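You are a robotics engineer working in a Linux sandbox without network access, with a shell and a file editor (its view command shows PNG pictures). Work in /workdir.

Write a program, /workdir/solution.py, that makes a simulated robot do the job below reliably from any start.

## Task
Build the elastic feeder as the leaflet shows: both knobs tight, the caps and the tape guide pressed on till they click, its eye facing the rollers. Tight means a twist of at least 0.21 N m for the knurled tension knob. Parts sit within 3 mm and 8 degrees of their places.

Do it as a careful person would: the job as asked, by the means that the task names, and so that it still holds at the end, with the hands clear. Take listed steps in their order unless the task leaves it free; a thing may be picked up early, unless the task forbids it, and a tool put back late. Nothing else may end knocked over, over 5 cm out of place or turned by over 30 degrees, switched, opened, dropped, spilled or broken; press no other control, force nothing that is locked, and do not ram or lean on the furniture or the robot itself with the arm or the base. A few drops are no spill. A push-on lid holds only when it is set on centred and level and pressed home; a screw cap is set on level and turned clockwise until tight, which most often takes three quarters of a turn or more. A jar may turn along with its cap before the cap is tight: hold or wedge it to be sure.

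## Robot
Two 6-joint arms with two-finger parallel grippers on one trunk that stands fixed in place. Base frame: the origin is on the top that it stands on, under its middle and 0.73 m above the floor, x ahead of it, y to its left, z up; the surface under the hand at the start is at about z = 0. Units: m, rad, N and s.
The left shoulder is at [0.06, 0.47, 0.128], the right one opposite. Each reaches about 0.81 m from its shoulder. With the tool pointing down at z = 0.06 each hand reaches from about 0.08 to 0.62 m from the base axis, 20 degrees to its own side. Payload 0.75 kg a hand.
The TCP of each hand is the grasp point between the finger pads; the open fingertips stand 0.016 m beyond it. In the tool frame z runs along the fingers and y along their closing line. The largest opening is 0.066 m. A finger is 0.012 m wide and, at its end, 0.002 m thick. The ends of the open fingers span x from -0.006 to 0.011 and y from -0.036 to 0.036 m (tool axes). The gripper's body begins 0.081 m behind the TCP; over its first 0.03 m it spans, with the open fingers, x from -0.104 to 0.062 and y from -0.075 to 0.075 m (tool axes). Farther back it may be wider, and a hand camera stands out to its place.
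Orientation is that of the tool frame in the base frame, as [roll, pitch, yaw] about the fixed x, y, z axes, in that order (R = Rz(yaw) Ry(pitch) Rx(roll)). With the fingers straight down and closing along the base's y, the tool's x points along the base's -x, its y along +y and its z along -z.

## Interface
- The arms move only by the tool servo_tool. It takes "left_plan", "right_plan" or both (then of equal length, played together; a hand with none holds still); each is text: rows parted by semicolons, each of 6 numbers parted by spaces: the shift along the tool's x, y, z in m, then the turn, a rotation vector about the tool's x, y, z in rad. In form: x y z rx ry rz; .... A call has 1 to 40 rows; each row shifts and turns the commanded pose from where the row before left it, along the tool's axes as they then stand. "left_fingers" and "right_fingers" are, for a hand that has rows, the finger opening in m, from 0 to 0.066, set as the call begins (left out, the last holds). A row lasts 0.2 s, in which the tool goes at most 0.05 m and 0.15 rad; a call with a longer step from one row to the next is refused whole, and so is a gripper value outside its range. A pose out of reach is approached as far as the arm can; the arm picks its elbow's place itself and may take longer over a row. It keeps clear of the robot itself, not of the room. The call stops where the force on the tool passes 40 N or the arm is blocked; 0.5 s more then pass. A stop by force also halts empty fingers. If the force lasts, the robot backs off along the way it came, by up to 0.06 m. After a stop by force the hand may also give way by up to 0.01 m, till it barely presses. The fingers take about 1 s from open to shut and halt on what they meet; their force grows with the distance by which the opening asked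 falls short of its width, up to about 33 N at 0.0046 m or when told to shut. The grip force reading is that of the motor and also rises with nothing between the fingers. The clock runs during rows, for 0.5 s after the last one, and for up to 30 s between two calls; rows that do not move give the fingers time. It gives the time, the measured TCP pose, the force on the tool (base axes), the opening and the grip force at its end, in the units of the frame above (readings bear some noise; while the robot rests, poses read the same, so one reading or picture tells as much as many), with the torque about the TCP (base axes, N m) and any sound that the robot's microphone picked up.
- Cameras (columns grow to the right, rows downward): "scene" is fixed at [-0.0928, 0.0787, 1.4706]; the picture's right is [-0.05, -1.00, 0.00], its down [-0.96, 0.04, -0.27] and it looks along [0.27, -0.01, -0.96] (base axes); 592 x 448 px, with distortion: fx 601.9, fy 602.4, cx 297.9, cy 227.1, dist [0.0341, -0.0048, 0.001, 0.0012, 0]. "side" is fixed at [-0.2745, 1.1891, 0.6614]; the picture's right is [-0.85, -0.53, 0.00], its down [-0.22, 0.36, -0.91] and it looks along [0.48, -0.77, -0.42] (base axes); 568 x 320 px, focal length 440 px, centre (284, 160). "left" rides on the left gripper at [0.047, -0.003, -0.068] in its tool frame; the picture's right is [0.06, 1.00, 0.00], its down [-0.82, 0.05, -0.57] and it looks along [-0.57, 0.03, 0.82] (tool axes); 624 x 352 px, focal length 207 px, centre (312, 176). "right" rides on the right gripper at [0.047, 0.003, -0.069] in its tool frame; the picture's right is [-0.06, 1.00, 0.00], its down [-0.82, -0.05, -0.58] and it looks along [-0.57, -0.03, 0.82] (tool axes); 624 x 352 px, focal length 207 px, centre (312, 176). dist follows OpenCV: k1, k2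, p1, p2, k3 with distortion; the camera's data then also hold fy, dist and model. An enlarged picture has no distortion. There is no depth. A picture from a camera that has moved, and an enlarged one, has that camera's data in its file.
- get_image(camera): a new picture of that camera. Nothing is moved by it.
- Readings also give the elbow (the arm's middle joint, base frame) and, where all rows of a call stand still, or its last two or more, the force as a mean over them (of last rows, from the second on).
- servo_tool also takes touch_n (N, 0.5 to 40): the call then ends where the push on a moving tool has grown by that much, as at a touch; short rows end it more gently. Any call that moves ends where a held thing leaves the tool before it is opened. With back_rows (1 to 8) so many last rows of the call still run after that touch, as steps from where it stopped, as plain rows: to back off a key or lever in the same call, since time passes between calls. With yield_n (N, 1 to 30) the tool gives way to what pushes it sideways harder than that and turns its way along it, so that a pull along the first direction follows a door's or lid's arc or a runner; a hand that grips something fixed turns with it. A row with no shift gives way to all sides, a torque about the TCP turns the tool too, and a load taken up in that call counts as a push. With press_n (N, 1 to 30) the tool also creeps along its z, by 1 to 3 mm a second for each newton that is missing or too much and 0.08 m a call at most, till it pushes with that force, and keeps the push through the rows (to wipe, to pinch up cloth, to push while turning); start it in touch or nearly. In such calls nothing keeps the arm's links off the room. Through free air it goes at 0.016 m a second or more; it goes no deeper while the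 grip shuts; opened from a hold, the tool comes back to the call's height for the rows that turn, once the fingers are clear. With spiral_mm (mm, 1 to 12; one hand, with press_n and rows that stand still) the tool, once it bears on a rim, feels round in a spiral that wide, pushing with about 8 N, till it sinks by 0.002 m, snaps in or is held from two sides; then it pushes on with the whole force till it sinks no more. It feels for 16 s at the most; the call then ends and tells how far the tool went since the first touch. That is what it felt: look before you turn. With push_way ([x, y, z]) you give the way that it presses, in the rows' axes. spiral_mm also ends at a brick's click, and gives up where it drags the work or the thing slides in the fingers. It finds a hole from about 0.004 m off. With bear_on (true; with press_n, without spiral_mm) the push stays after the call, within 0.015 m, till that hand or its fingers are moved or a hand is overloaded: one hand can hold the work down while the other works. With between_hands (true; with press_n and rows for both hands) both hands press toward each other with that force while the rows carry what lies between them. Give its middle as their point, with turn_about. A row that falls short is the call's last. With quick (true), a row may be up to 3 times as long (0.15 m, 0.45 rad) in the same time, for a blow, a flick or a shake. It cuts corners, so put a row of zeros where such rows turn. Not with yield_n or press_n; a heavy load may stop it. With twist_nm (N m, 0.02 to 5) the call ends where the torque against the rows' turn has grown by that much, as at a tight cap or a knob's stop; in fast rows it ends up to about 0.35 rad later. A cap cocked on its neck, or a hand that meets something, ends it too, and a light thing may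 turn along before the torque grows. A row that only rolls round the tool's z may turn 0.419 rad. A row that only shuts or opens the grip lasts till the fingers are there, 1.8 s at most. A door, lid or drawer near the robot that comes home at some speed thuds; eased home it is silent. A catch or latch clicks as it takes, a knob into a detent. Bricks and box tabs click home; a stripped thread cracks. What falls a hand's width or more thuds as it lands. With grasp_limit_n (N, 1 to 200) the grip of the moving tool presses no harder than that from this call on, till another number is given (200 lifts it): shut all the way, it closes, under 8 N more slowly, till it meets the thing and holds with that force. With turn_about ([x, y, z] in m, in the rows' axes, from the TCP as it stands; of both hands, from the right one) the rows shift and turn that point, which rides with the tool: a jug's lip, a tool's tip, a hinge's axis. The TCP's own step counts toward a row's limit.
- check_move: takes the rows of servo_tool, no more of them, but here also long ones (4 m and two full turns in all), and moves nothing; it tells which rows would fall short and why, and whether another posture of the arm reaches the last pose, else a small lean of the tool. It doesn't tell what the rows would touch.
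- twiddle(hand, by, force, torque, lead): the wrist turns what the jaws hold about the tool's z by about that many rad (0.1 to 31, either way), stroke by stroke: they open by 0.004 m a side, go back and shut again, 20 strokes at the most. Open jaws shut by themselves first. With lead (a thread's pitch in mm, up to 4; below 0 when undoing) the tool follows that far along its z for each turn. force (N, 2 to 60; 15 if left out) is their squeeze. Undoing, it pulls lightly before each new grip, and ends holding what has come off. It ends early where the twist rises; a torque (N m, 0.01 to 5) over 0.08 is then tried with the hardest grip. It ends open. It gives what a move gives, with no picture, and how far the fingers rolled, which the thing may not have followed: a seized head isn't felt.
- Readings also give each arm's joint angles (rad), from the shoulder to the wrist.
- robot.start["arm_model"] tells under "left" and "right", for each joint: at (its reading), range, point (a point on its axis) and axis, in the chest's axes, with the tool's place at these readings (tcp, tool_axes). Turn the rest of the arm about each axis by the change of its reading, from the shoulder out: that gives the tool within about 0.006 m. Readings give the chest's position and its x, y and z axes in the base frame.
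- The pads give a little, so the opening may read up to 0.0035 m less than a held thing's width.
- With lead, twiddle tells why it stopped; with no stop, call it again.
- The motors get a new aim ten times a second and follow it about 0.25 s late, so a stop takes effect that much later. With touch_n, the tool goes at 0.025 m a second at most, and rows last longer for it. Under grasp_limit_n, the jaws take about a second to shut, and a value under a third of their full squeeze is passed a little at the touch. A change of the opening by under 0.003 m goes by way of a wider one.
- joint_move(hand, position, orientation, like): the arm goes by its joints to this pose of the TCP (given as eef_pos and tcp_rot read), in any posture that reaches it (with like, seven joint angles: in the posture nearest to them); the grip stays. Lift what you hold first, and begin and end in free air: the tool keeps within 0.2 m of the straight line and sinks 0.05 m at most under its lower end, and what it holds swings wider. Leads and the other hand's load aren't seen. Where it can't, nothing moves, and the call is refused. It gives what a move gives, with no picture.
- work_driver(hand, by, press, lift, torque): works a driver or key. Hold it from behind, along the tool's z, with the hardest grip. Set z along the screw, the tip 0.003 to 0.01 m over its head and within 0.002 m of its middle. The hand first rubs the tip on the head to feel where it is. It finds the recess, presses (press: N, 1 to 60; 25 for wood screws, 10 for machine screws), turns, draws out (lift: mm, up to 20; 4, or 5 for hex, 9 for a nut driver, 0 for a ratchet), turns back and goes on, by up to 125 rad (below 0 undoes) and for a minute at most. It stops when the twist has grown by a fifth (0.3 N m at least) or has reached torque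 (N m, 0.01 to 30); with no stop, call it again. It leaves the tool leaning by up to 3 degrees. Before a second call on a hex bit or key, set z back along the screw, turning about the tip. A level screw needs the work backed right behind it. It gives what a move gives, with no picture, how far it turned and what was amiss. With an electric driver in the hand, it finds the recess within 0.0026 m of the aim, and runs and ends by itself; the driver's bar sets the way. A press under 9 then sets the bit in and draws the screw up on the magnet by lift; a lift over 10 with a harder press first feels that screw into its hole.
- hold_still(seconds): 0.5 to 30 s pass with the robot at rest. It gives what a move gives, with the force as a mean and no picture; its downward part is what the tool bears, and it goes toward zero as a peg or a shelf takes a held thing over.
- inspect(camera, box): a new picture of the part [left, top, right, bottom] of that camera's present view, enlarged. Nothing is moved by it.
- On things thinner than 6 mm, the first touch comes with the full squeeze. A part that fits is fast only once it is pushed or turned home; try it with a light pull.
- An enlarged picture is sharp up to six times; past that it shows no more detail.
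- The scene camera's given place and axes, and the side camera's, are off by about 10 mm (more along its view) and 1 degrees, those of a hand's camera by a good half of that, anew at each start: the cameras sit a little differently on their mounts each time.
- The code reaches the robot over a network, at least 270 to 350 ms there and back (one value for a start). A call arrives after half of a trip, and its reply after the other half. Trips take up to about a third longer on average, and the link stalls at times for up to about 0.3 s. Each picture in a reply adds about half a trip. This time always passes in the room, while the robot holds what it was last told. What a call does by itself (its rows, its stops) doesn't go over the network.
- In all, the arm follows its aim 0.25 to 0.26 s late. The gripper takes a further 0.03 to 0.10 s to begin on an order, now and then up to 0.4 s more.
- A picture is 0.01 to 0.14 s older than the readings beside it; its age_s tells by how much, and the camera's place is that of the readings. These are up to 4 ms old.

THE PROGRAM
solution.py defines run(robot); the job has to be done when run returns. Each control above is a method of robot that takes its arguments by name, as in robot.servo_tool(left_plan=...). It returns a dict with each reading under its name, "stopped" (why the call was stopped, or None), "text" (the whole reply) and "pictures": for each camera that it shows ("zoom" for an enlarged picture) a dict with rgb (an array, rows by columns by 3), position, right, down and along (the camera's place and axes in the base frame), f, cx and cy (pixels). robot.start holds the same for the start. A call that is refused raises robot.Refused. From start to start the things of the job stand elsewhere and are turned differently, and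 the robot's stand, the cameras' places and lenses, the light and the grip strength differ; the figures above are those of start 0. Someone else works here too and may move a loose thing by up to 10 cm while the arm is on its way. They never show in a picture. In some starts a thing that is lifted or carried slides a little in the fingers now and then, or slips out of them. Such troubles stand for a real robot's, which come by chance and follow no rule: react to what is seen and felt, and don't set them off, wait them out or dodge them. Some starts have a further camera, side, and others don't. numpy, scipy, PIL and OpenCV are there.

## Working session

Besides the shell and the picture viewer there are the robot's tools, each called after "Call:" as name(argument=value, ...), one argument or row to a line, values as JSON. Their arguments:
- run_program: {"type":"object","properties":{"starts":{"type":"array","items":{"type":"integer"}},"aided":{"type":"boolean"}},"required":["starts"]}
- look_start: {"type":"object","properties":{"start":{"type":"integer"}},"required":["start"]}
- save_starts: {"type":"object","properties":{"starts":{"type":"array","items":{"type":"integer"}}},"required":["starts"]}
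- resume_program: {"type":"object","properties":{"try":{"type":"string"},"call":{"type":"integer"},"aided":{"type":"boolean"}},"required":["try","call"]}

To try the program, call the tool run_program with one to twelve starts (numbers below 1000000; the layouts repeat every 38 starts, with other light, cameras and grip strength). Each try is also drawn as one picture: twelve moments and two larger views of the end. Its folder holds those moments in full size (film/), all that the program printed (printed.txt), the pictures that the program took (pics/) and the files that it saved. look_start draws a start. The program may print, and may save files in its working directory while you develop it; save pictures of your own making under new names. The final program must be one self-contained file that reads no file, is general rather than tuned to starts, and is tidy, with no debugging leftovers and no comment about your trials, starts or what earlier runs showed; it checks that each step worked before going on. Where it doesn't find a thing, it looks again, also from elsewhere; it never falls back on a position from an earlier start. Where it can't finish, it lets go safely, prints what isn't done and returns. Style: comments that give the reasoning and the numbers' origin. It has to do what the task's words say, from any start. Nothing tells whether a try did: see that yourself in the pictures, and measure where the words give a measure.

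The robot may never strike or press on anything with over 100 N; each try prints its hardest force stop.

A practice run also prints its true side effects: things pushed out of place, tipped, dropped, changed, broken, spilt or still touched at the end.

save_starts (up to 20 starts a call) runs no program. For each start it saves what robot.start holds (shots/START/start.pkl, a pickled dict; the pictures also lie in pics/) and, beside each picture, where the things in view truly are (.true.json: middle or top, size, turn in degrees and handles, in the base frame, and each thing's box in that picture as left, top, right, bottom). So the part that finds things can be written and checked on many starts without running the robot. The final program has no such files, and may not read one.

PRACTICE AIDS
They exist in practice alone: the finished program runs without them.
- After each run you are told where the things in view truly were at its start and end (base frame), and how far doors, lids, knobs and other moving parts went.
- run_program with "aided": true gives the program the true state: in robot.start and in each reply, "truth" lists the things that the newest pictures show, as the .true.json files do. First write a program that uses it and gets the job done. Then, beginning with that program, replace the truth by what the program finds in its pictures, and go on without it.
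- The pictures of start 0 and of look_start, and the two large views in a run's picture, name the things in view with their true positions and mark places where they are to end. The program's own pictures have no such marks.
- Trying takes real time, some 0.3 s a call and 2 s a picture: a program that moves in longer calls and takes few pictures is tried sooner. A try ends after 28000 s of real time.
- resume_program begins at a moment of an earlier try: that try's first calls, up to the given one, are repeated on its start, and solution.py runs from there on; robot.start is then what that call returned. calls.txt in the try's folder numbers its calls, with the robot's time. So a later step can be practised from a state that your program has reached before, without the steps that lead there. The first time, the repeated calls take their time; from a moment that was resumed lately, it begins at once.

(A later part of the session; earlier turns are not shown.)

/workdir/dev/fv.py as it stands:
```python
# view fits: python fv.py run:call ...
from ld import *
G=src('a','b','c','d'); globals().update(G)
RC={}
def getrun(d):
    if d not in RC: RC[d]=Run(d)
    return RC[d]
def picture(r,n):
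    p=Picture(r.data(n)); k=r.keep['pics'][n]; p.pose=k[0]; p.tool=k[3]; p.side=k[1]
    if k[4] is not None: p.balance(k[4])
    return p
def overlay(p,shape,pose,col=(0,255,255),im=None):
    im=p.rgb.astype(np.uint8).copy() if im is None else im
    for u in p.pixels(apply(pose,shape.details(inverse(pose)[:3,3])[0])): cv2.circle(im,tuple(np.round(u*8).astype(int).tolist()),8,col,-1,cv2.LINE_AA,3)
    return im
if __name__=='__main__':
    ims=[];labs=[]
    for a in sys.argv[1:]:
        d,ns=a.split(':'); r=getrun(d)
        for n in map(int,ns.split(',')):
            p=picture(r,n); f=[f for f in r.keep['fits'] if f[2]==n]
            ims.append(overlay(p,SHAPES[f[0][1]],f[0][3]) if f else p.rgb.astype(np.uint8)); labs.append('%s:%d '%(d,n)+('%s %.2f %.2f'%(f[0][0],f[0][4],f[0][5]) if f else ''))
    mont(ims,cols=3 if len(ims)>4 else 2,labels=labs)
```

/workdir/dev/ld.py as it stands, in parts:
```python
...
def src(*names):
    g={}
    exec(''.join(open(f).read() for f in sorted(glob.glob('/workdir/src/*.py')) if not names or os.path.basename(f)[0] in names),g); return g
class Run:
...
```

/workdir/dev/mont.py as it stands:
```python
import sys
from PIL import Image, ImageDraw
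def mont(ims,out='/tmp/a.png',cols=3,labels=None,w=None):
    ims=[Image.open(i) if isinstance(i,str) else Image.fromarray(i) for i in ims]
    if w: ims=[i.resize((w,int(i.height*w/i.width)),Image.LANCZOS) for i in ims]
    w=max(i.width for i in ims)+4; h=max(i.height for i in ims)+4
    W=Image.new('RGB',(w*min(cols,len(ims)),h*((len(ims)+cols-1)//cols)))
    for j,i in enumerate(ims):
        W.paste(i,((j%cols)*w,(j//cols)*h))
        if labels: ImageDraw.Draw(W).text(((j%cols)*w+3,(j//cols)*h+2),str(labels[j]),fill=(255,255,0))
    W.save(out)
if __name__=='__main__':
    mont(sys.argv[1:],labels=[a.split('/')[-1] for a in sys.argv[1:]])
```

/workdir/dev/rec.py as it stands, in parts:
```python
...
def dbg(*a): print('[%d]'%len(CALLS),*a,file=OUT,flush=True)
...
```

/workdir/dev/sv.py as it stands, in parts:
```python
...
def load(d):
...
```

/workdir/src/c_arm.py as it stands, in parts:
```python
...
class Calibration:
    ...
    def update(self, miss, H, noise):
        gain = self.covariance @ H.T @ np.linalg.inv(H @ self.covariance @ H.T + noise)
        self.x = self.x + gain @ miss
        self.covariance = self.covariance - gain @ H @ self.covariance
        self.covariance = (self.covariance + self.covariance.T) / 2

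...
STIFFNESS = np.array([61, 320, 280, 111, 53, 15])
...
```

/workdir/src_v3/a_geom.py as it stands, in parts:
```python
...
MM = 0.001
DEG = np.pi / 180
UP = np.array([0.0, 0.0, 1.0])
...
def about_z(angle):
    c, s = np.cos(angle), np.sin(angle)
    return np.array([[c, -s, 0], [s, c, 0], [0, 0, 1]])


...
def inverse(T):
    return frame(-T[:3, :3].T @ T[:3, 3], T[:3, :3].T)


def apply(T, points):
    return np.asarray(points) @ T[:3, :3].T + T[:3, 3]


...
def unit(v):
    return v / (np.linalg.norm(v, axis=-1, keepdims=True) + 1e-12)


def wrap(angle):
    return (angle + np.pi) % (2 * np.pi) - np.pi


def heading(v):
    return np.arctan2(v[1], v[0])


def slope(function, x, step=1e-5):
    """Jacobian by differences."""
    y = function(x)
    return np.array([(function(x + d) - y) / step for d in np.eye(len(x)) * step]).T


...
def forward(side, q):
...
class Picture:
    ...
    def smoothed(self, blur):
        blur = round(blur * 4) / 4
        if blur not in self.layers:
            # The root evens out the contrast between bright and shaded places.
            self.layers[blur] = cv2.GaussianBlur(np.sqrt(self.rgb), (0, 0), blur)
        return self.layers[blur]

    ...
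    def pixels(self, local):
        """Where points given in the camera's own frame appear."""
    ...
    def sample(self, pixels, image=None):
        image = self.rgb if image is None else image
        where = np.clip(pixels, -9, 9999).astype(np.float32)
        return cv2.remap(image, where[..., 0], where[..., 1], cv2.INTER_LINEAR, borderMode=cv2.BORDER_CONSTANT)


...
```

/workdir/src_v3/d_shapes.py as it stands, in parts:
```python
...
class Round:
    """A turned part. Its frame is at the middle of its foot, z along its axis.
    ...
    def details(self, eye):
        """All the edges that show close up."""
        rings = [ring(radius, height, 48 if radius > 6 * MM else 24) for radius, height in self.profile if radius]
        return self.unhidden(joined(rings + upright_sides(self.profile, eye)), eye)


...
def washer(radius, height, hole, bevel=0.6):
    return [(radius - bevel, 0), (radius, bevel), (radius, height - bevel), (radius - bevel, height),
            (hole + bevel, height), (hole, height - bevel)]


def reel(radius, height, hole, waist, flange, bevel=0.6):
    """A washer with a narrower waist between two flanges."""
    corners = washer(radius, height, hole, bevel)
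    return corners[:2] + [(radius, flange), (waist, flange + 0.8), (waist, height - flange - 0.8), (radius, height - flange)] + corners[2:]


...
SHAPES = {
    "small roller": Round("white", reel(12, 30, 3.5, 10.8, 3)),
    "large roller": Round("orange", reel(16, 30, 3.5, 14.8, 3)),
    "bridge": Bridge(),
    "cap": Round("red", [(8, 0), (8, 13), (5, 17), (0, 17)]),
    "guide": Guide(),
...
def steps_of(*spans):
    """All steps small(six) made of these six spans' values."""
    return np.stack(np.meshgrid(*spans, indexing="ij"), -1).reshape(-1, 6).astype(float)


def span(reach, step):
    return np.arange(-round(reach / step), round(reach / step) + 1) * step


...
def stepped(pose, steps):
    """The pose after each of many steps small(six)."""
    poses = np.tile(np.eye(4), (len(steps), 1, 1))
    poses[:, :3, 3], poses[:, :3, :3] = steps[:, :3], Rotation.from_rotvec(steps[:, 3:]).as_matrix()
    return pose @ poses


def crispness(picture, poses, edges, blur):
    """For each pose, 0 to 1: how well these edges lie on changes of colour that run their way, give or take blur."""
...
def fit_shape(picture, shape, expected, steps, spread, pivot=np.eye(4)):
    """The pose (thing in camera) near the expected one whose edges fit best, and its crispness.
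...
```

View /tmp/a.png

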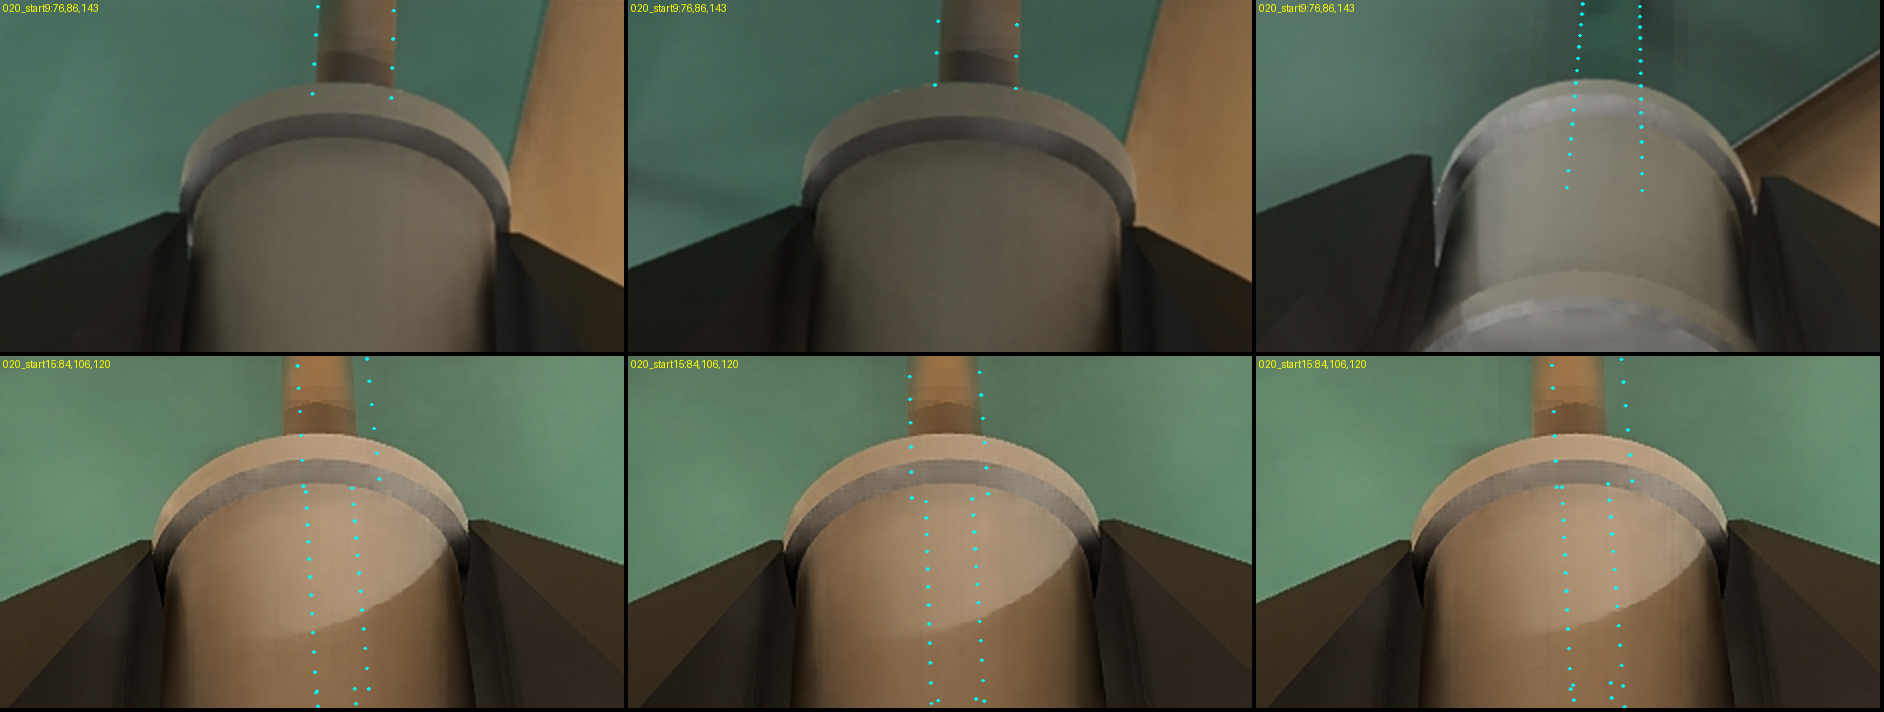

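```bash
cd /workdir/dev; cat > d23.py <<'E'
from ld import *
from fv import getrun,picture,RC
import collections
G=src('a','b','c','d','e','f'); globals().update(G)
rows=[]
for d in sorted(glob.glob('/workdir/runs/017_*')+glob.glob('/workdir/runs/020_*')):
    r=getrun(d)
    for f in r.keep['fits']:
        if f[0]!='pin' or f[4]<0.42: continue
        seat=f[6]; o=(inverse(seat)@f[3])[:3,3]
        if abs(o[2])>2*MM: continue
        p=picture(r,f[2]); sh=SHAPES[f[1]]
        pose,score=fit_shape(p,sh,f[3],np.zeros((1,6)),[.02,.02,.02,.003,.003,.005*(f[1]=='bridge')])
        o=(inverse(seat)@pose)[:3,3]; eye=inverse(seat)[:3,3]; ray=unit(o+UP*sh.height/2-eye); h=unit(ray[:2]); ang=np.degrees(np.arccos(-ray[2]))
        dep=o[2]/-ray[2]; o2=o+ray*dep
        rows.append((os.path.basename(d),f[2],f[1],ang,dep/MM,o2[:2]@h/MM,o2[:2]@[-h[1],h[0]]/MM,np.linalg.norm(eye)/MM,o[:2]@h/MM))
    RC.clear()
pickle.dump(rows,open('/tmp/d23.pkl','wb'))
by=collections.defaultdict(list)
for x in rows: by[(x[2],bool(x[3]>42))].append(x[3:])
for k in sorted(by):
    a=np.array(by[k]); print(k,len(a),'angle %.0f short by %.2f+-%.2f along %.2f+-%.2f across %.2f+-%.2f dist %.0f raw along %.2f'%(a[:,0].mean(),np.median(a[:,1]),a[:,1].std(),a[:,2].mean(),a[:,2].std(),a[:,3].mean(),a[:,3].std(),a[:,4].mean(),a[:,5].mean()))
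E
time python d23.py
```

```text
('bridge', False) 13 angle 29 short by 1.05+-0.78 along -0.08+-0.27 across 0.22+-0.32 dist 100 raw along -0.39
('bridge', True) 1 angle 59 short by 0.99+-0.00 along 0.76+-0.00 across 0.69+-0.00 dist 93 raw along -0.09
('cap', False) 29 angle 30 short by -0.23+-0.69 along 0.23+-0.32 across -0.07+-0.17 dist 101 raw along 0.23
('cap', True) 2 angle 53 short by -0.33+-0.02 along 0.58+-0.24 across 0.01+-0.03 dist 97 raw along 0.84
('collar', False) 22 angle 30 short by -0.43+-0.23 along -0.37+-0.39 across 0.25+-0.39 dist 96 raw along -0.16
('collar', True) 2 angle 47 short by -0.08+-0.25 along -0.41+-0.54 across 0.50+-0.05 dist 101 raw along -0.37
('guide', False) 10 angle 32 short by -0.14+-0.30 along 0.04+-0.21 across 0.02+-0.10 dist 100 raw along 0.14
('guide', True) 3 angle 55 short by -0.44+-0.61 along 0.29+-0.22 across 0.03+-0.13 dist 103 raw along 0.30
('knob', False) 50 angle 25 short by 0.15+-0.88 along -0.47+-0.27 across 0.09+-0.29 dist 117 raw along -0.55
('large roller', False) 11 angle 32 short by -0.21+-0.12 along -0.09+-0.34 across 0.26+-0.27 dist 103 raw along 0.02
('large roller', True) 2 angle 45 short by -0.64+-0.25 along 0.47+-0.25 across 0.17+-0.28 dist 93 raw along 0.91
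('pad', False) 23 angle 27 short by 0.19+-0.99 along -0.30+-0.47 across 0.28+-0.42 dist 112 raw along -0.53
('pad', True) 2 angle 43 short by -0.10+-0.01 along 0.10+-0.36 across 0.38+-0.21 dist 96 raw along 0.17
('plate', False) 24 angle 28 short by -0.48+-0.25 along -0.34+-0.57 across 0.24+-0.38 dist 102 raw along -0.11
('plate', True) 2 angle 48 short by -0.51+-0.12 along -0.35+-0.46 across 0.18+-0.18 dist 98 raw along 0.04
('small roller', False) 24 angle 31 short by 0.21+-0.53 along 0.07+-0.32 across 0.12+-0.40 dist 100 raw along -0.05
('small roller', True) 3 angle 49 short by -0.64+-0.40 along -0.25+-0.07 across 0.38+-0.07 dist 99 raw along 0.18
('spool', False) 22 angle 28 short by 0.42+-0.80 along -0.93+-0.43 across 0.24+-0.45 dist 122 raw along -1.18
('spool', True) 2 angle 49 short by 0.20+-0.49 along -1.61+-0.61 across -0.26+-0.08 dist 103 raw along -1.74
real	0m38.372s
user	0m34.654s
sys	0m1.487s
```

```bash
cd /workdir/dev; python - <<'E'
import pickle
for x in pickle.load(open('/tmp/d23.pkl','rb')):
    if x[2]=='spool': print(x[0],x[1],' '.join('%.1f'%v for v in x[3:]))
E
grep -E "on pin spool" ../runs/020_start{5,7}/dbg.txt
```

```text
017_start0 432 17.0 1.9 -0.3 -0.2 150.5 -0.9
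017_start0 463 51.5 -0.3 -2.2 -0.3 94.5 -2.0
017_start1 535 28.9 0.2 -0.4 0.6 111.3 -0.5
017_start1 586 18.6 1.5 -0.6 1.1 159.5 -1.1
017_start17 757 16.6 2.7 -0.5 0.4 167.9 -1.2
017_start17 795 26.1 0.1 -1.0 0.1 113.0 -1.1
017_start2 759 31.6 0.7 -1.3 0.2 113.0 -1.6
017_start2 1007 20.6 2.4 -0.5 1.0 170.0 -1.4
017_start3 614 31.6 0.2 -0.2 0.0 107.8 -0.3
017_start3 651 29.2 0.6 -0.8 0.5 113.4 -1.0
017_start4 575 34.2 0.9 -1.1 -0.4 118.9 -1.6
017_start4 606 28.0 0.7 -1.0 0.2 121.0 -1.4
020_start15 602 28.4 0.3 -1.2 0.4 108.8 -1.4
020_start15 638 27.9 0.0 -1.1 -0.1 108.6 -1.1
020_start18 553 30.3 0.4 -1.4 0.6 112.4 -1.7
020_start18 603 41.5 -0.1 -1.8 0.4 110.1 -1.7
020_start5 702 29.8 -0.6 -1.7 -0.6 105.9 -1.4
020_start5 742 30.6 -0.1 -0.2 0.3 106.3 -0.2
020_start6 526 28.4 0.5 -1.1 0.7 116.7 -1.3
020_start6 621 45.5 0.7 -1.0 -0.2 111.8 -1.5
020_start7 513 30.7 0.9 -0.9 -0.5 117.2 -1.3
020_start7 545 30.3 0.4 -1.2 -0.3 116.8 -1.4
020_start8 510 30.8 0.2 -0.8 0.2 122.5 -1.0
020_start8 546 30.9 0.1 -1.3 0.5 123.1 -1.3
../runs/020_start5/dbg.txt:[702] on pin spool [-1.1  0.9 -0.6] yaw 0.0 0.74
../runs/020_start5/dbg.txt:[742] on pin spool [ 0.   0.4 -0.1] yaw 0.0 0.64
../runs/020_start7/dbg.txt:[513] on pin spool [-0.  -1.3  0.7] yaw 0.0 0.71
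../runs/020_start7/dbg.txt:[545] on pin spool [-0.6 -1.1  0.2] yaw 0.0 0.64
```

```bash
cd /workdir/dev; python fv.py 017_start0:463 020_start18:603 020_start7:513 020_start8:546
```

```text
(no output)
```

View /tmp/a.png

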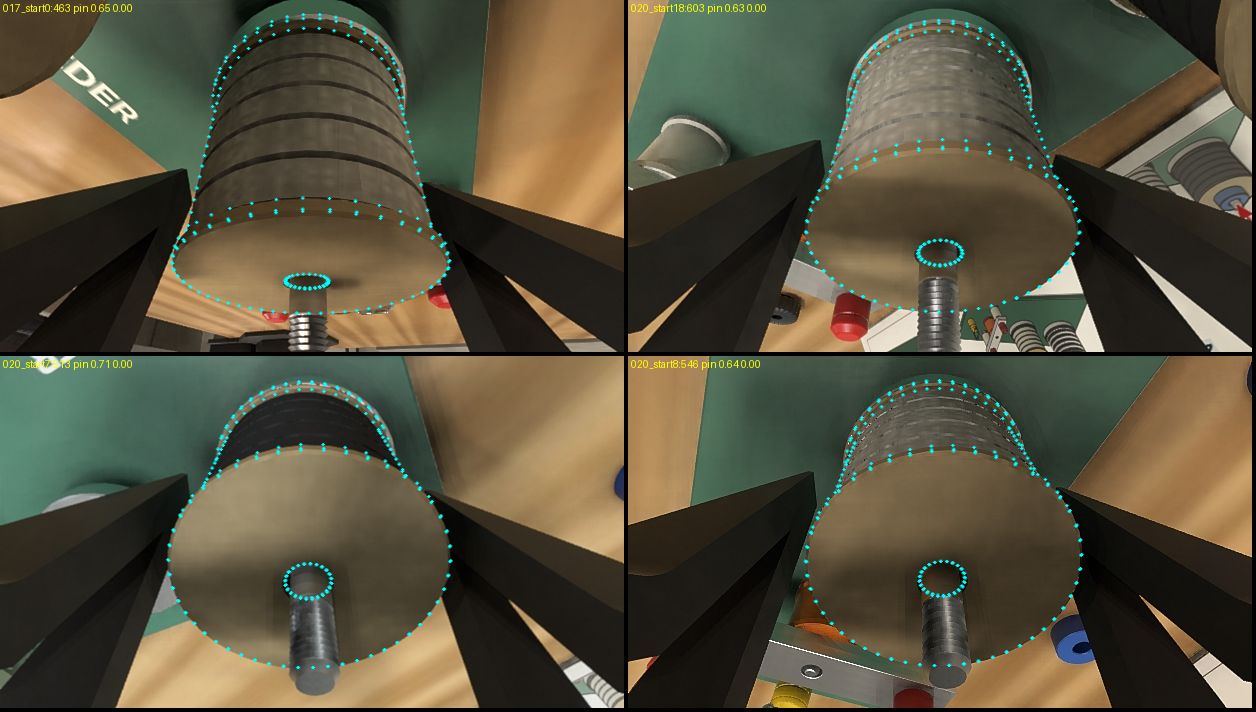

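```bash
cd /workdir/dev; cat > d24.py <<'E'
from ld import *
from fv import getrun,picture,RC
import collections
G=src('a','b','c','d','e','f'); globals().update(G)
rows=pickle.load(open('/tmp/d23.pkl','rb'))
M={'spool':(lambda p:reel(p[0],p[1],4.5,p[2],p[3],0.2),[27.5,52,26,2]),
   'small roller':(lambda p:reel(p[0],p[1],p[4],p[2],p[3],p[5]),[12,30,10.8,3,3.5,.6]),
   'large roller':(lambda p:reel(p[0],p[1],p[4],p[2],p[3],p[5]),[16,30,14.8,3,3.5,.6]),
   'plate':(lambda p:washer(*p),[29,9,4.5,.6]),'pad':(lambda p:washer(*p),[16,8,4.5,.6]),'collar':(lambda p:washer(*p),[13,12,4.5,.6]),
   'knob':(lambda p:[(p[0],p[1]),(p[2],p[3]),(p[4],p[3])],[14.9,3.7,14.55,15,4.4])}
for kind in sys.argv[1:]:
    data=[]
    for x in [x for x in rows if x[2]==kind][:30]:
        r=getrun('/workdir/runs/'+x[0]); f=[f for f in r.keep['fits'] if f[2]==x[1]][0]; data.append((picture(r,x[1]),f[6]))
    st=steps_of(span(1.5*MM,.25*MM),span(1.5*MM,.25*MM),[0],0,0,0); pen=0.1*np.maximum(np.hypot(st[:,0],st[:,1])/MM-0.7,0)**2
    def score(p,show=False):
        sh=Round('card',M[kind][0](p)); tot=[];o=[]
        for pic,seat in data:
            eye=inverse(seat)[:3,3]; s=crispness(pic,stepped(seat,st),sh.details(eye),.2*MM); tot.append((s-pen).max()); b=st[np.argmax(s),:2]/MM; h=-unit(eye[:2]); o.append([b@h,b@[-h[1],h[0]]])
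        if show: print('  ',np.round(p,2),'%.3f'%np.mean(tot),'along/across',np.mean(o,0).round(2),np.std(o,0).round(2))
        return np.mean(tot)
    p=np.array(M[kind][1],float); print(kind); best=score(p,True)
    for step in (.5,.25,.25,.12):
        for i in range(len(p)):
            for sg in (1,-1):
                while True:
                    q=p.copy(); q[i]+=sg*step; s=score(q) if q[i]>0.05 else -1
                    if s>best+5e-4: p,best=q,s
                    else: break
    score(p,True); RC.clear()
E
(python d24.py spool 'small roller' knob > /tmp/o1 &  python d24.py 'large roller' plate pad collar > /tmp/o2; wait); cat /tmp/o1 /tmp/o2
```

```text
spool
   [27.5 52.  26.   2. ] 0.590 along/across [-1.09  0.13] [0.48 0.51]
   [28.   51.38 26.5   1.5 ] 0.637 along/across [-0.63  0.21] [0.37 0.47]
small roller
   [12.  30.  10.8  3.   3.5  0.6] 0.618 along/across [-0.04  0.16] [0.34 0.41]
   [12.   29.88 10.8   3.    3.63  0.48] 0.628 along/across [0.06 0.16] [0.33 0.39]
knob
   [14.9   3.7  14.55 15.    4.4 ] 0.552 along/across [-0.46  0.09] [0.26 0.25]
   [15.4   5.45 14.55 14.75  4.4 ] 0.577 along/across [-0.3  0.1] [0.29 0.23]
large roller
   [16.  30.  14.8  3.   3.5  0.6] 0.682 along/across [0.04 0.28] [0.43 0.28]
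   [16.   29.87 14.68  3.    3.63  0.6 ] 0.697 along/across [0.09 0.24] [0.42 0.26]
plate
   [29.   9.   4.5  0.6] 0.674 along/across [-0.22  0.22] [0.57 0.34]
   [29.    8.13  5.25  0.1 ] 0.732 along/across [0.06 0.25] [0.59 0.36]
pad
   [16.   8.   4.5  0.6] 0.635 along/across [-0.19  0.26] [0.55 0.37]
   [16.12  7.01  5.25  0.1 ] 0.722 along/across [0.24 0.27] [0.51 0.35]
collar
   [13.  12.   4.5  0.6] 0.679 along/across [-0.32  0.28] [0.41 0.4 ]
   [13.   11.63  4.75  0.6 ] 0.709 along/across [-0.14  0.24] [0.42 0.42]
```

```bash
cd /workdir; f=$(ls shots/*/pics/*scene*.true.json shots/*/*scene*.true.json 2>/dev/null | head -1); python - "$f" <<'E'
import json,sys
d=json.load(open(sys.argv[1]))
for t in (d if isinstance(d,list) else d.get('things',d)): print({k:v for k,v in t.items() if k!='box'})
E
grep -h "load spool" runs/020_start{5,7,8,18}/dbg.txt | awk 'NR%6==1' | cut -c1-100
```

```text
{'name': 'feeder base', 'centre': [0.325, 0.04, 0.052], 'size': [0.28, 0.13, 0.104], 'yaw': -90.0, 'tilt': 0, 'foot_top_z': [0.0, 0.105]}
{'name': 'brake pad', 'centre': [0.458, -0.072, 0.004], 'size': [0.032, 0.032, 0.008], 'yaw': 61.0, 'tilt': 0, 'foot_top_z': [0.0, 0.008]}
{'name': 'spool plate', 'centre': [0.439, 0.291, 0.005], 'size': [0.058, 0.058, 0.009], 'yaw': 11.0, 'tilt': 0, 'foot_top_z': [0.0, 0.009]}
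{'name': 'black elastic spool', 'centre': [0.28, 0.525, 0.026], 'size': [0.055, 0.055, 0.052], 'yaw': -174.0, 'tilt': 0, 'foot_top_z': [0.0, 0.052]}
{'name': 'spool collar', 'centre': [0.484, 0.085, 0.006], 'size': [0.026, 0.026, 0.012], 'yaw': -25.0, 'tilt': 0, 'foot_top_z': [0.0, 0.012]}
{'name': 'brake pad', 'centre': [0.339, 0.405, 0.004], 'size': [0.032, 0.032, 0.008], 'yaw': 49.0, 'tilt': 0, 'foot_top_z': [0.0, 0.008]}
{'name': 'spool plate', 'centre': [0.599, 0.422, 0.005], 'size': [0.058, 0.058, 0.009], 'yaw': -106.0, 'tilt': 0, 'foot_top_z': [0.0, 0.009]}
{'name': 'white elastic spool', 'centre': [0.631, 0.327, 0.026], 'size': [0.055, 0.055, 0.052], 'yaw': -9.0, 'tilt': 0, 'foot_top_z': [0.0, 0.052]}
{'name': 'spool collar', 'centre': [0.329, 0.237, 0.006], 'size': [0.026, 0.026, 0.012], 'yaw': -53.0, 'tilt': 0, 'foot_top_z': [0.0, 0.012]}
{'name': 'small roller', 'centre': [0.217, -0.057, 0.015], 'size': [0.024, 0.024, 0.03], 'yaw': -146.0, 'tilt': 0, 'foot_top_z': [0.0, 0.03]}
{'name': 'large roller', 'centre': [0.464, -0.245, 0.015], 'size': [0.032, 0.032, 0.03], 'yaw': -86.0, 'tilt': 0, 'foot_top_z': [0.0, 0.03]}
{'name': 'small roller', 'centre': [0.377, -0.317, 0.015], 'size': [0.024, 0.024, 0.03], 'yaw': -4.0, 'tilt': 0, 'foot_top_z': [0.0, 0.03]}
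{'name': 'roller bridge', 'centre': [0.208, -0.329, 0.005], 'size': [0.022, 0.112, 0.009], 'yaw': 16.0, 'tilt': 0, 'foot_top_z': [0.0, 0.009]}
{'name': 'knurled tension knob', 'centre': [0.255, -0.227, 0.008], 'size': [0.03, 0.03, 0.015], 'yaw': -74.0, 'tilt': 0, 'foot_top_z': [0.0, 0.015]}
{'name': 'knurled tension knob', 'centre': [0.309, -0.137, 0.008], 'size': [0.03, 0.03, 0.015], 'yaw': -93.0, 'tilt': 0, 'foot_top_z': [0.0, 0.015]}
{'name': 'pin cap', 'centre': [0.418, -0.178, 0.009], 'size': [0.016, 0.016, 0.017], 'yaw': 156.0, 'tilt': 0, 'foot_top_z': [0.0, 0.017]}
[681] load spool [ 2.2 -0.3 37.4] moved [ 0.7 -0.5 -0.2] [-1.2  0.3  0. ] 0.78
[720] load spool [ 3.6 -0.4 36.5] moved [-0.2 -0.1  0. ] [-0.2  0.2  0. ] 0.78
[499] load spool [ 1.2  0.6 37. ] moved [-0.   0.   0.1] [ 0.  0. -0.] 0.85
[481] load spool [ 2.4  0.6 38.2] moved [-0.2  1.4 -0.2] [ 0.3 -0.2 -0. ] 0.77
[521] load spool [ 3.1  0.6 37.3] moved [-0.7  2.1 -0.5] [ 0.3 -0.2  0. ] 0.72
[519] load spool [ 2.5  0.3 37.6] moved [ 0.  -0.3 -0. ] [-0.3 -0.1  0. ] 0.84
[571] load spool [ 9.6  0.8 36.7] moved [-0.1 -0.   0.1] [ 0. -0. -0.] 0.75
[592] load spool [ 9.7  0.8 36.6] moved [-0.   0.   0.1] [0. 0. 0.] 0.75
```

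```bash
cd /workdir/dev; cat > d25.py <<'E'
from ld import *
from fv import getrun,picture,RC
G=src('a','b','c','d','e','f'); globals().update(G)
rows=pickle.load(open('/tmp/d23.pkl','rb'))
# unwrap the spool's side (radius R) facing the camera: brightness and gradient against height
ims=[]
for x in [x for x in rows if x[2]=='spool' and x[3]>26]:
    r=getrun('/workdir/runs/'+x[0]); f=[f for f in r.keep['fits'] if f[2]==x[1]][0]; p=picture(r,x[1]); seat=f[6]; eye=inverse(seat)[:3,3]
    out=[]
    # top ring: radial edge position at assumed height H for all directions -> fit centre and radius
    for H in (52,51):
        a=np.arange(0,360,4)*DEG; rr=np.arange(24,31,.05)*MM
        pts=np.stack([np.cos(a)[:,None]*rr,np.sin(a)[:,None]*rr,np.full((len(a),len(rr)),H*MM)],-1)
        im=p.sample(p.pixels(apply(seat,pts.reshape(-1,3))).reshape(len(a),len(rr),2),p.smoothed(.75))
        g=np.linalg.norm(im[:,4:]-im[:,:-4],axis=-1); rel=wrap(a-heading(eye)); far=abs(rel)>75*DEG
        e=rr[2:-2][g.argmax(1)]/MM; ok=far&(g.max(1)>.25)
        A=np.c_[np.ones(len(a)),-np.cos(rel),np.sin(rel)]
        for _ in range(6):
            c=np.linalg.lstsq(A[ok],e[ok],rcond=None)[0]; ok=far&(g.max(1)>.25)&(abs(A@c-e)<max(.2,2*np.median(abs(A@c-e)[ok])))
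        out+=list(c)+[ok.sum()]
    print(x[0],x[1],'%.0f'%x[3],np.round(out,2))
    if len(ims)<6:
        c=p.pixels(apply(seat,unit(eye*[1,1,0])*27.5*MM+UP*51*MM)).astype(int); im=cv2.resize(p.rgb.astype(np.uint8),None,fx=5,fy=5,interpolation=cv2.INTER_CUBIC)
        ims.append(im[max(0,c[1]*5-150):c[1]*5+150,c[0]*5-300:c[0]*5+300])
E
python d25.py
```

```text
017_start0 463 52 [27.12 -0.52  0.14 13.   28.34  1.44  0.22 16.  ]
017_start1 535 29 [27.56 -0.48 -0.48 37.   28.07  0.4  -0.5  39.  ]
017_start17 795 26 [27.44 -1.2   0.2  38.   27.91 -0.39  0.22 36.  ]
017_start2 759 32 [27.5  -0.78 -0.2  38.   28.13  0.08 -0.19 42.  ]
017_start3 614 32 [27.57 -0.37 -0.01 40.   28.18  0.61 -0.01 39.  ]
017_start3 651 29 [28.01 -1.15 -0.69 20.   28.19 -0.26 -0.37 28.  ]
017_start4 575 34 [27.69 -0.73  0.17 29.   28.25  0.18  0.19 30.  ]
017_start4 606 28 [27.72 -1.02 -0.24 24.   28.22 -0.47 -0.11 34.  ]
020_start15 602 28 [27.46 -0.91 -0.46 38.   28.03 -0.05 -0.5  41.  ]
020_start15 638 28 [27.46 -0.93 -0.02 34.   28.02 -0.11 -0.04 39.  ]
020_start18 553 30 [27.47 -0.94 -0.69 34.   28.06 -0.13 -0.75 37.  ]
020_start18 603 41 [27.55 -1.67  0.02 21.   28.31 -0.49  0.   17.  ]
020_start5 702 30 [27.03 -1.84  0.53 41.   27.69 -1.04  0.58 40.  ]
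020_start5 742 31 [27.27 -0.17 -0.46 28.   27.94  0.59 -0.42 35.  ]
020_start6 526 28 [27.83 -1.2  -0.42 26.   28.03 -0.15 -0.66 34.  ]
020_start6 621 45 [27.35 -0.35  0.12 28.   28.33  1.02  0.28 23.  ]
020_start7 513 31 [27.72 -0.46  0.58 36.   28.21  0.48  0.61 41.  ]
020_start7 545 30 [27.65 -0.86  0.31 34.   28.14  0.02  0.3  37.  ]
020_start8 510 31 [27.68 -1.04 -0.14 29.   28.04 -0.12 -0.25 40.  ]
020_start8 546 31 [27.47 -1.33 -0.61 34.   28.05 -0.61 -0.61 30.  ]
```

```bash
cd /workdir/dev; cat > d26.py <<'E'
from ld import *
import re,collections
G=src('a','b','c'); globals().update(G)
rows=[]
for d in sorted(glob.glob('/workdir/runs/017_*')+glob.glob('/workdir/runs/02[0-9]_*')):
    if not os.path.exists(d+'/log.pkl'): continue
    if len(sys.argv)>1 and not any(os.path.basename(d).startswith(a) for a in sys.argv[1:]): continue
    r=Run(d); fits={f[2]:f for f in r.keep['fits']}; yaw=0; last=None; prev=None; cal=r.keep['cal'][0]
    for l in open(d+'/dbg.txt'):
        m=re.match(r'\[(\d+)\] (\S+)(.*)',l)
        if not m: continue
        n=int(m[1]); v=[float(x) for x in re.findall(r'-?\d+\.?\d*',m[3])]
        if m[2]=='base': yaw=v[3]*DEG
        if m[2]=='load': last=n
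        if m[2]=='offset':
            f=fits[last]; cam,side,q,tool,_=r.keep['pics'][last]; foot=(inverse(tool)@cam@f[3])[:3,3]; q=q+cal[(0 if side=='left' else 12):][:6]
            J=slope(lambda q:apply(forward(side,q),foot),q); c=(J/STIFFNESS)@J[2]; h=unit(c[:2]); o=(about_z(yaw)@[v[0],v[1],0])[:2]
            rec=(os.path.basename(d),n,f[1],np.linalg.norm(c[:2])/MM,o@h,o@[-h[1],h[0]],v[3])
            if prev and prev[6]>2 and prev[6]<9 and n-prev[1]<5 and v[3]<1.5 and abs(np.hypot(*prev[4:6]))<1.3 and (os.path.basename(d)<'020' or entered==prev[1]+1):
                ok=v[3]<(-1.6 if f[1]=='knob' else -2.4) and np.hypot(*rec[4:6])<1.8
                rows.append(prev+(ok,rec[4],rec[5]))
            prev=rec
        if m[2]=='entered':
            entered=n
            if ('cap' in l or 'guide' in l) and 'BLOCK' not in l: rows.append(prev+(True,0,0))
a=np.array([x[3:] for x in rows],float); sp=np.array([x[2]=='spool' for x in rows])
print('n',len(a),'coupling',np.percentile(a[:,0],[5,50,95]))
for name,sel in (('others',~sp),('spool',sp)):
  for lo,hi in ((-2,-.5),(-.5,-.25),(-.25,0),(0,.25),(.25,.5),(.5,2)):
    s=sel&(a[:,1]>=lo)&(a[:,1]<hi); t=sel&(a[:,2]>=lo)&(a[:,2]<hi); print(name,lo,hi,'with the give: %d/%d blocked'%((a[s,4]==0).sum(),s.sum()),' across it: %d/%d'%((a[t,4]==0).sum(),t.sum()))
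for lo,hi in ((0,.3),(.3,.4),(.4,.5),(.5,2)):
    s=(a[:,0]>=lo)&(a[:,0]<hi); print('coupling',lo,hi,'%d/%d'%((a[s,4]==0).sum(),s.sum()))
print('after block',a[a[:,4]==0][:,5:].mean(0),a[a[:,4]==0][:,5:].std(0),'after entry',a[a[:,4]==1][:,5:].mean(0),a[a[:,4]==1][:,5:].std(0))
E
python d26.py; grep -h -A3 "load spool" ../runs/020_start{5,15}/dbg.txt | grep -o " w [0-9.]*" | sort | uniq -c | sort -rn | head -4
```

```text
n 251 coupling [0.2275 0.3478 0.6168]
others -2 -0.5 with the give: 1/5 blocked  across it: 4/17
others -0.5 -0.25 with the give: 2/33 blocked  across it: 5/34
others -0.25 0 with the give: 8/54 blocked  across it: 6/45
others 0 0.25 with the give: 10/76 blocked  across it: 12/57
others 0.25 0.5 with the give: 10/31 blocked  across it: 3/44
others 0.5 2 with the give: 4/11 blocked  across it: 5/13
spool -2 -0.5 with the give: 0/1 blocked  across it: 0/0
spool -0.5 -0.25 with the give: 3/8 blocked  across it: 1/7
spool -0.25 0 with the give: 4/13 blocked  across it: 5/10
spool 0 0.25 with the give: 2/6 blocked  across it: 4/15
spool 0.25 0.5 with the give: 4/9 blocked  across it: 5/9
spool 0.5 2 with the give: 2/4 blocked  across it: 0/0
coupling 0 0.3 16/53
coupling 0.3 0.4 12/124
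coupling 0.4 0.5 6/40
coupling 0.5 2 16/34
after block [0.732  0.5788] [1.0842 0.7358] after entry [-0.0559  0.1886] [0.3955 0.3369]
     13  w 54.6
      5  w 54.5
      5  w 54.2
```

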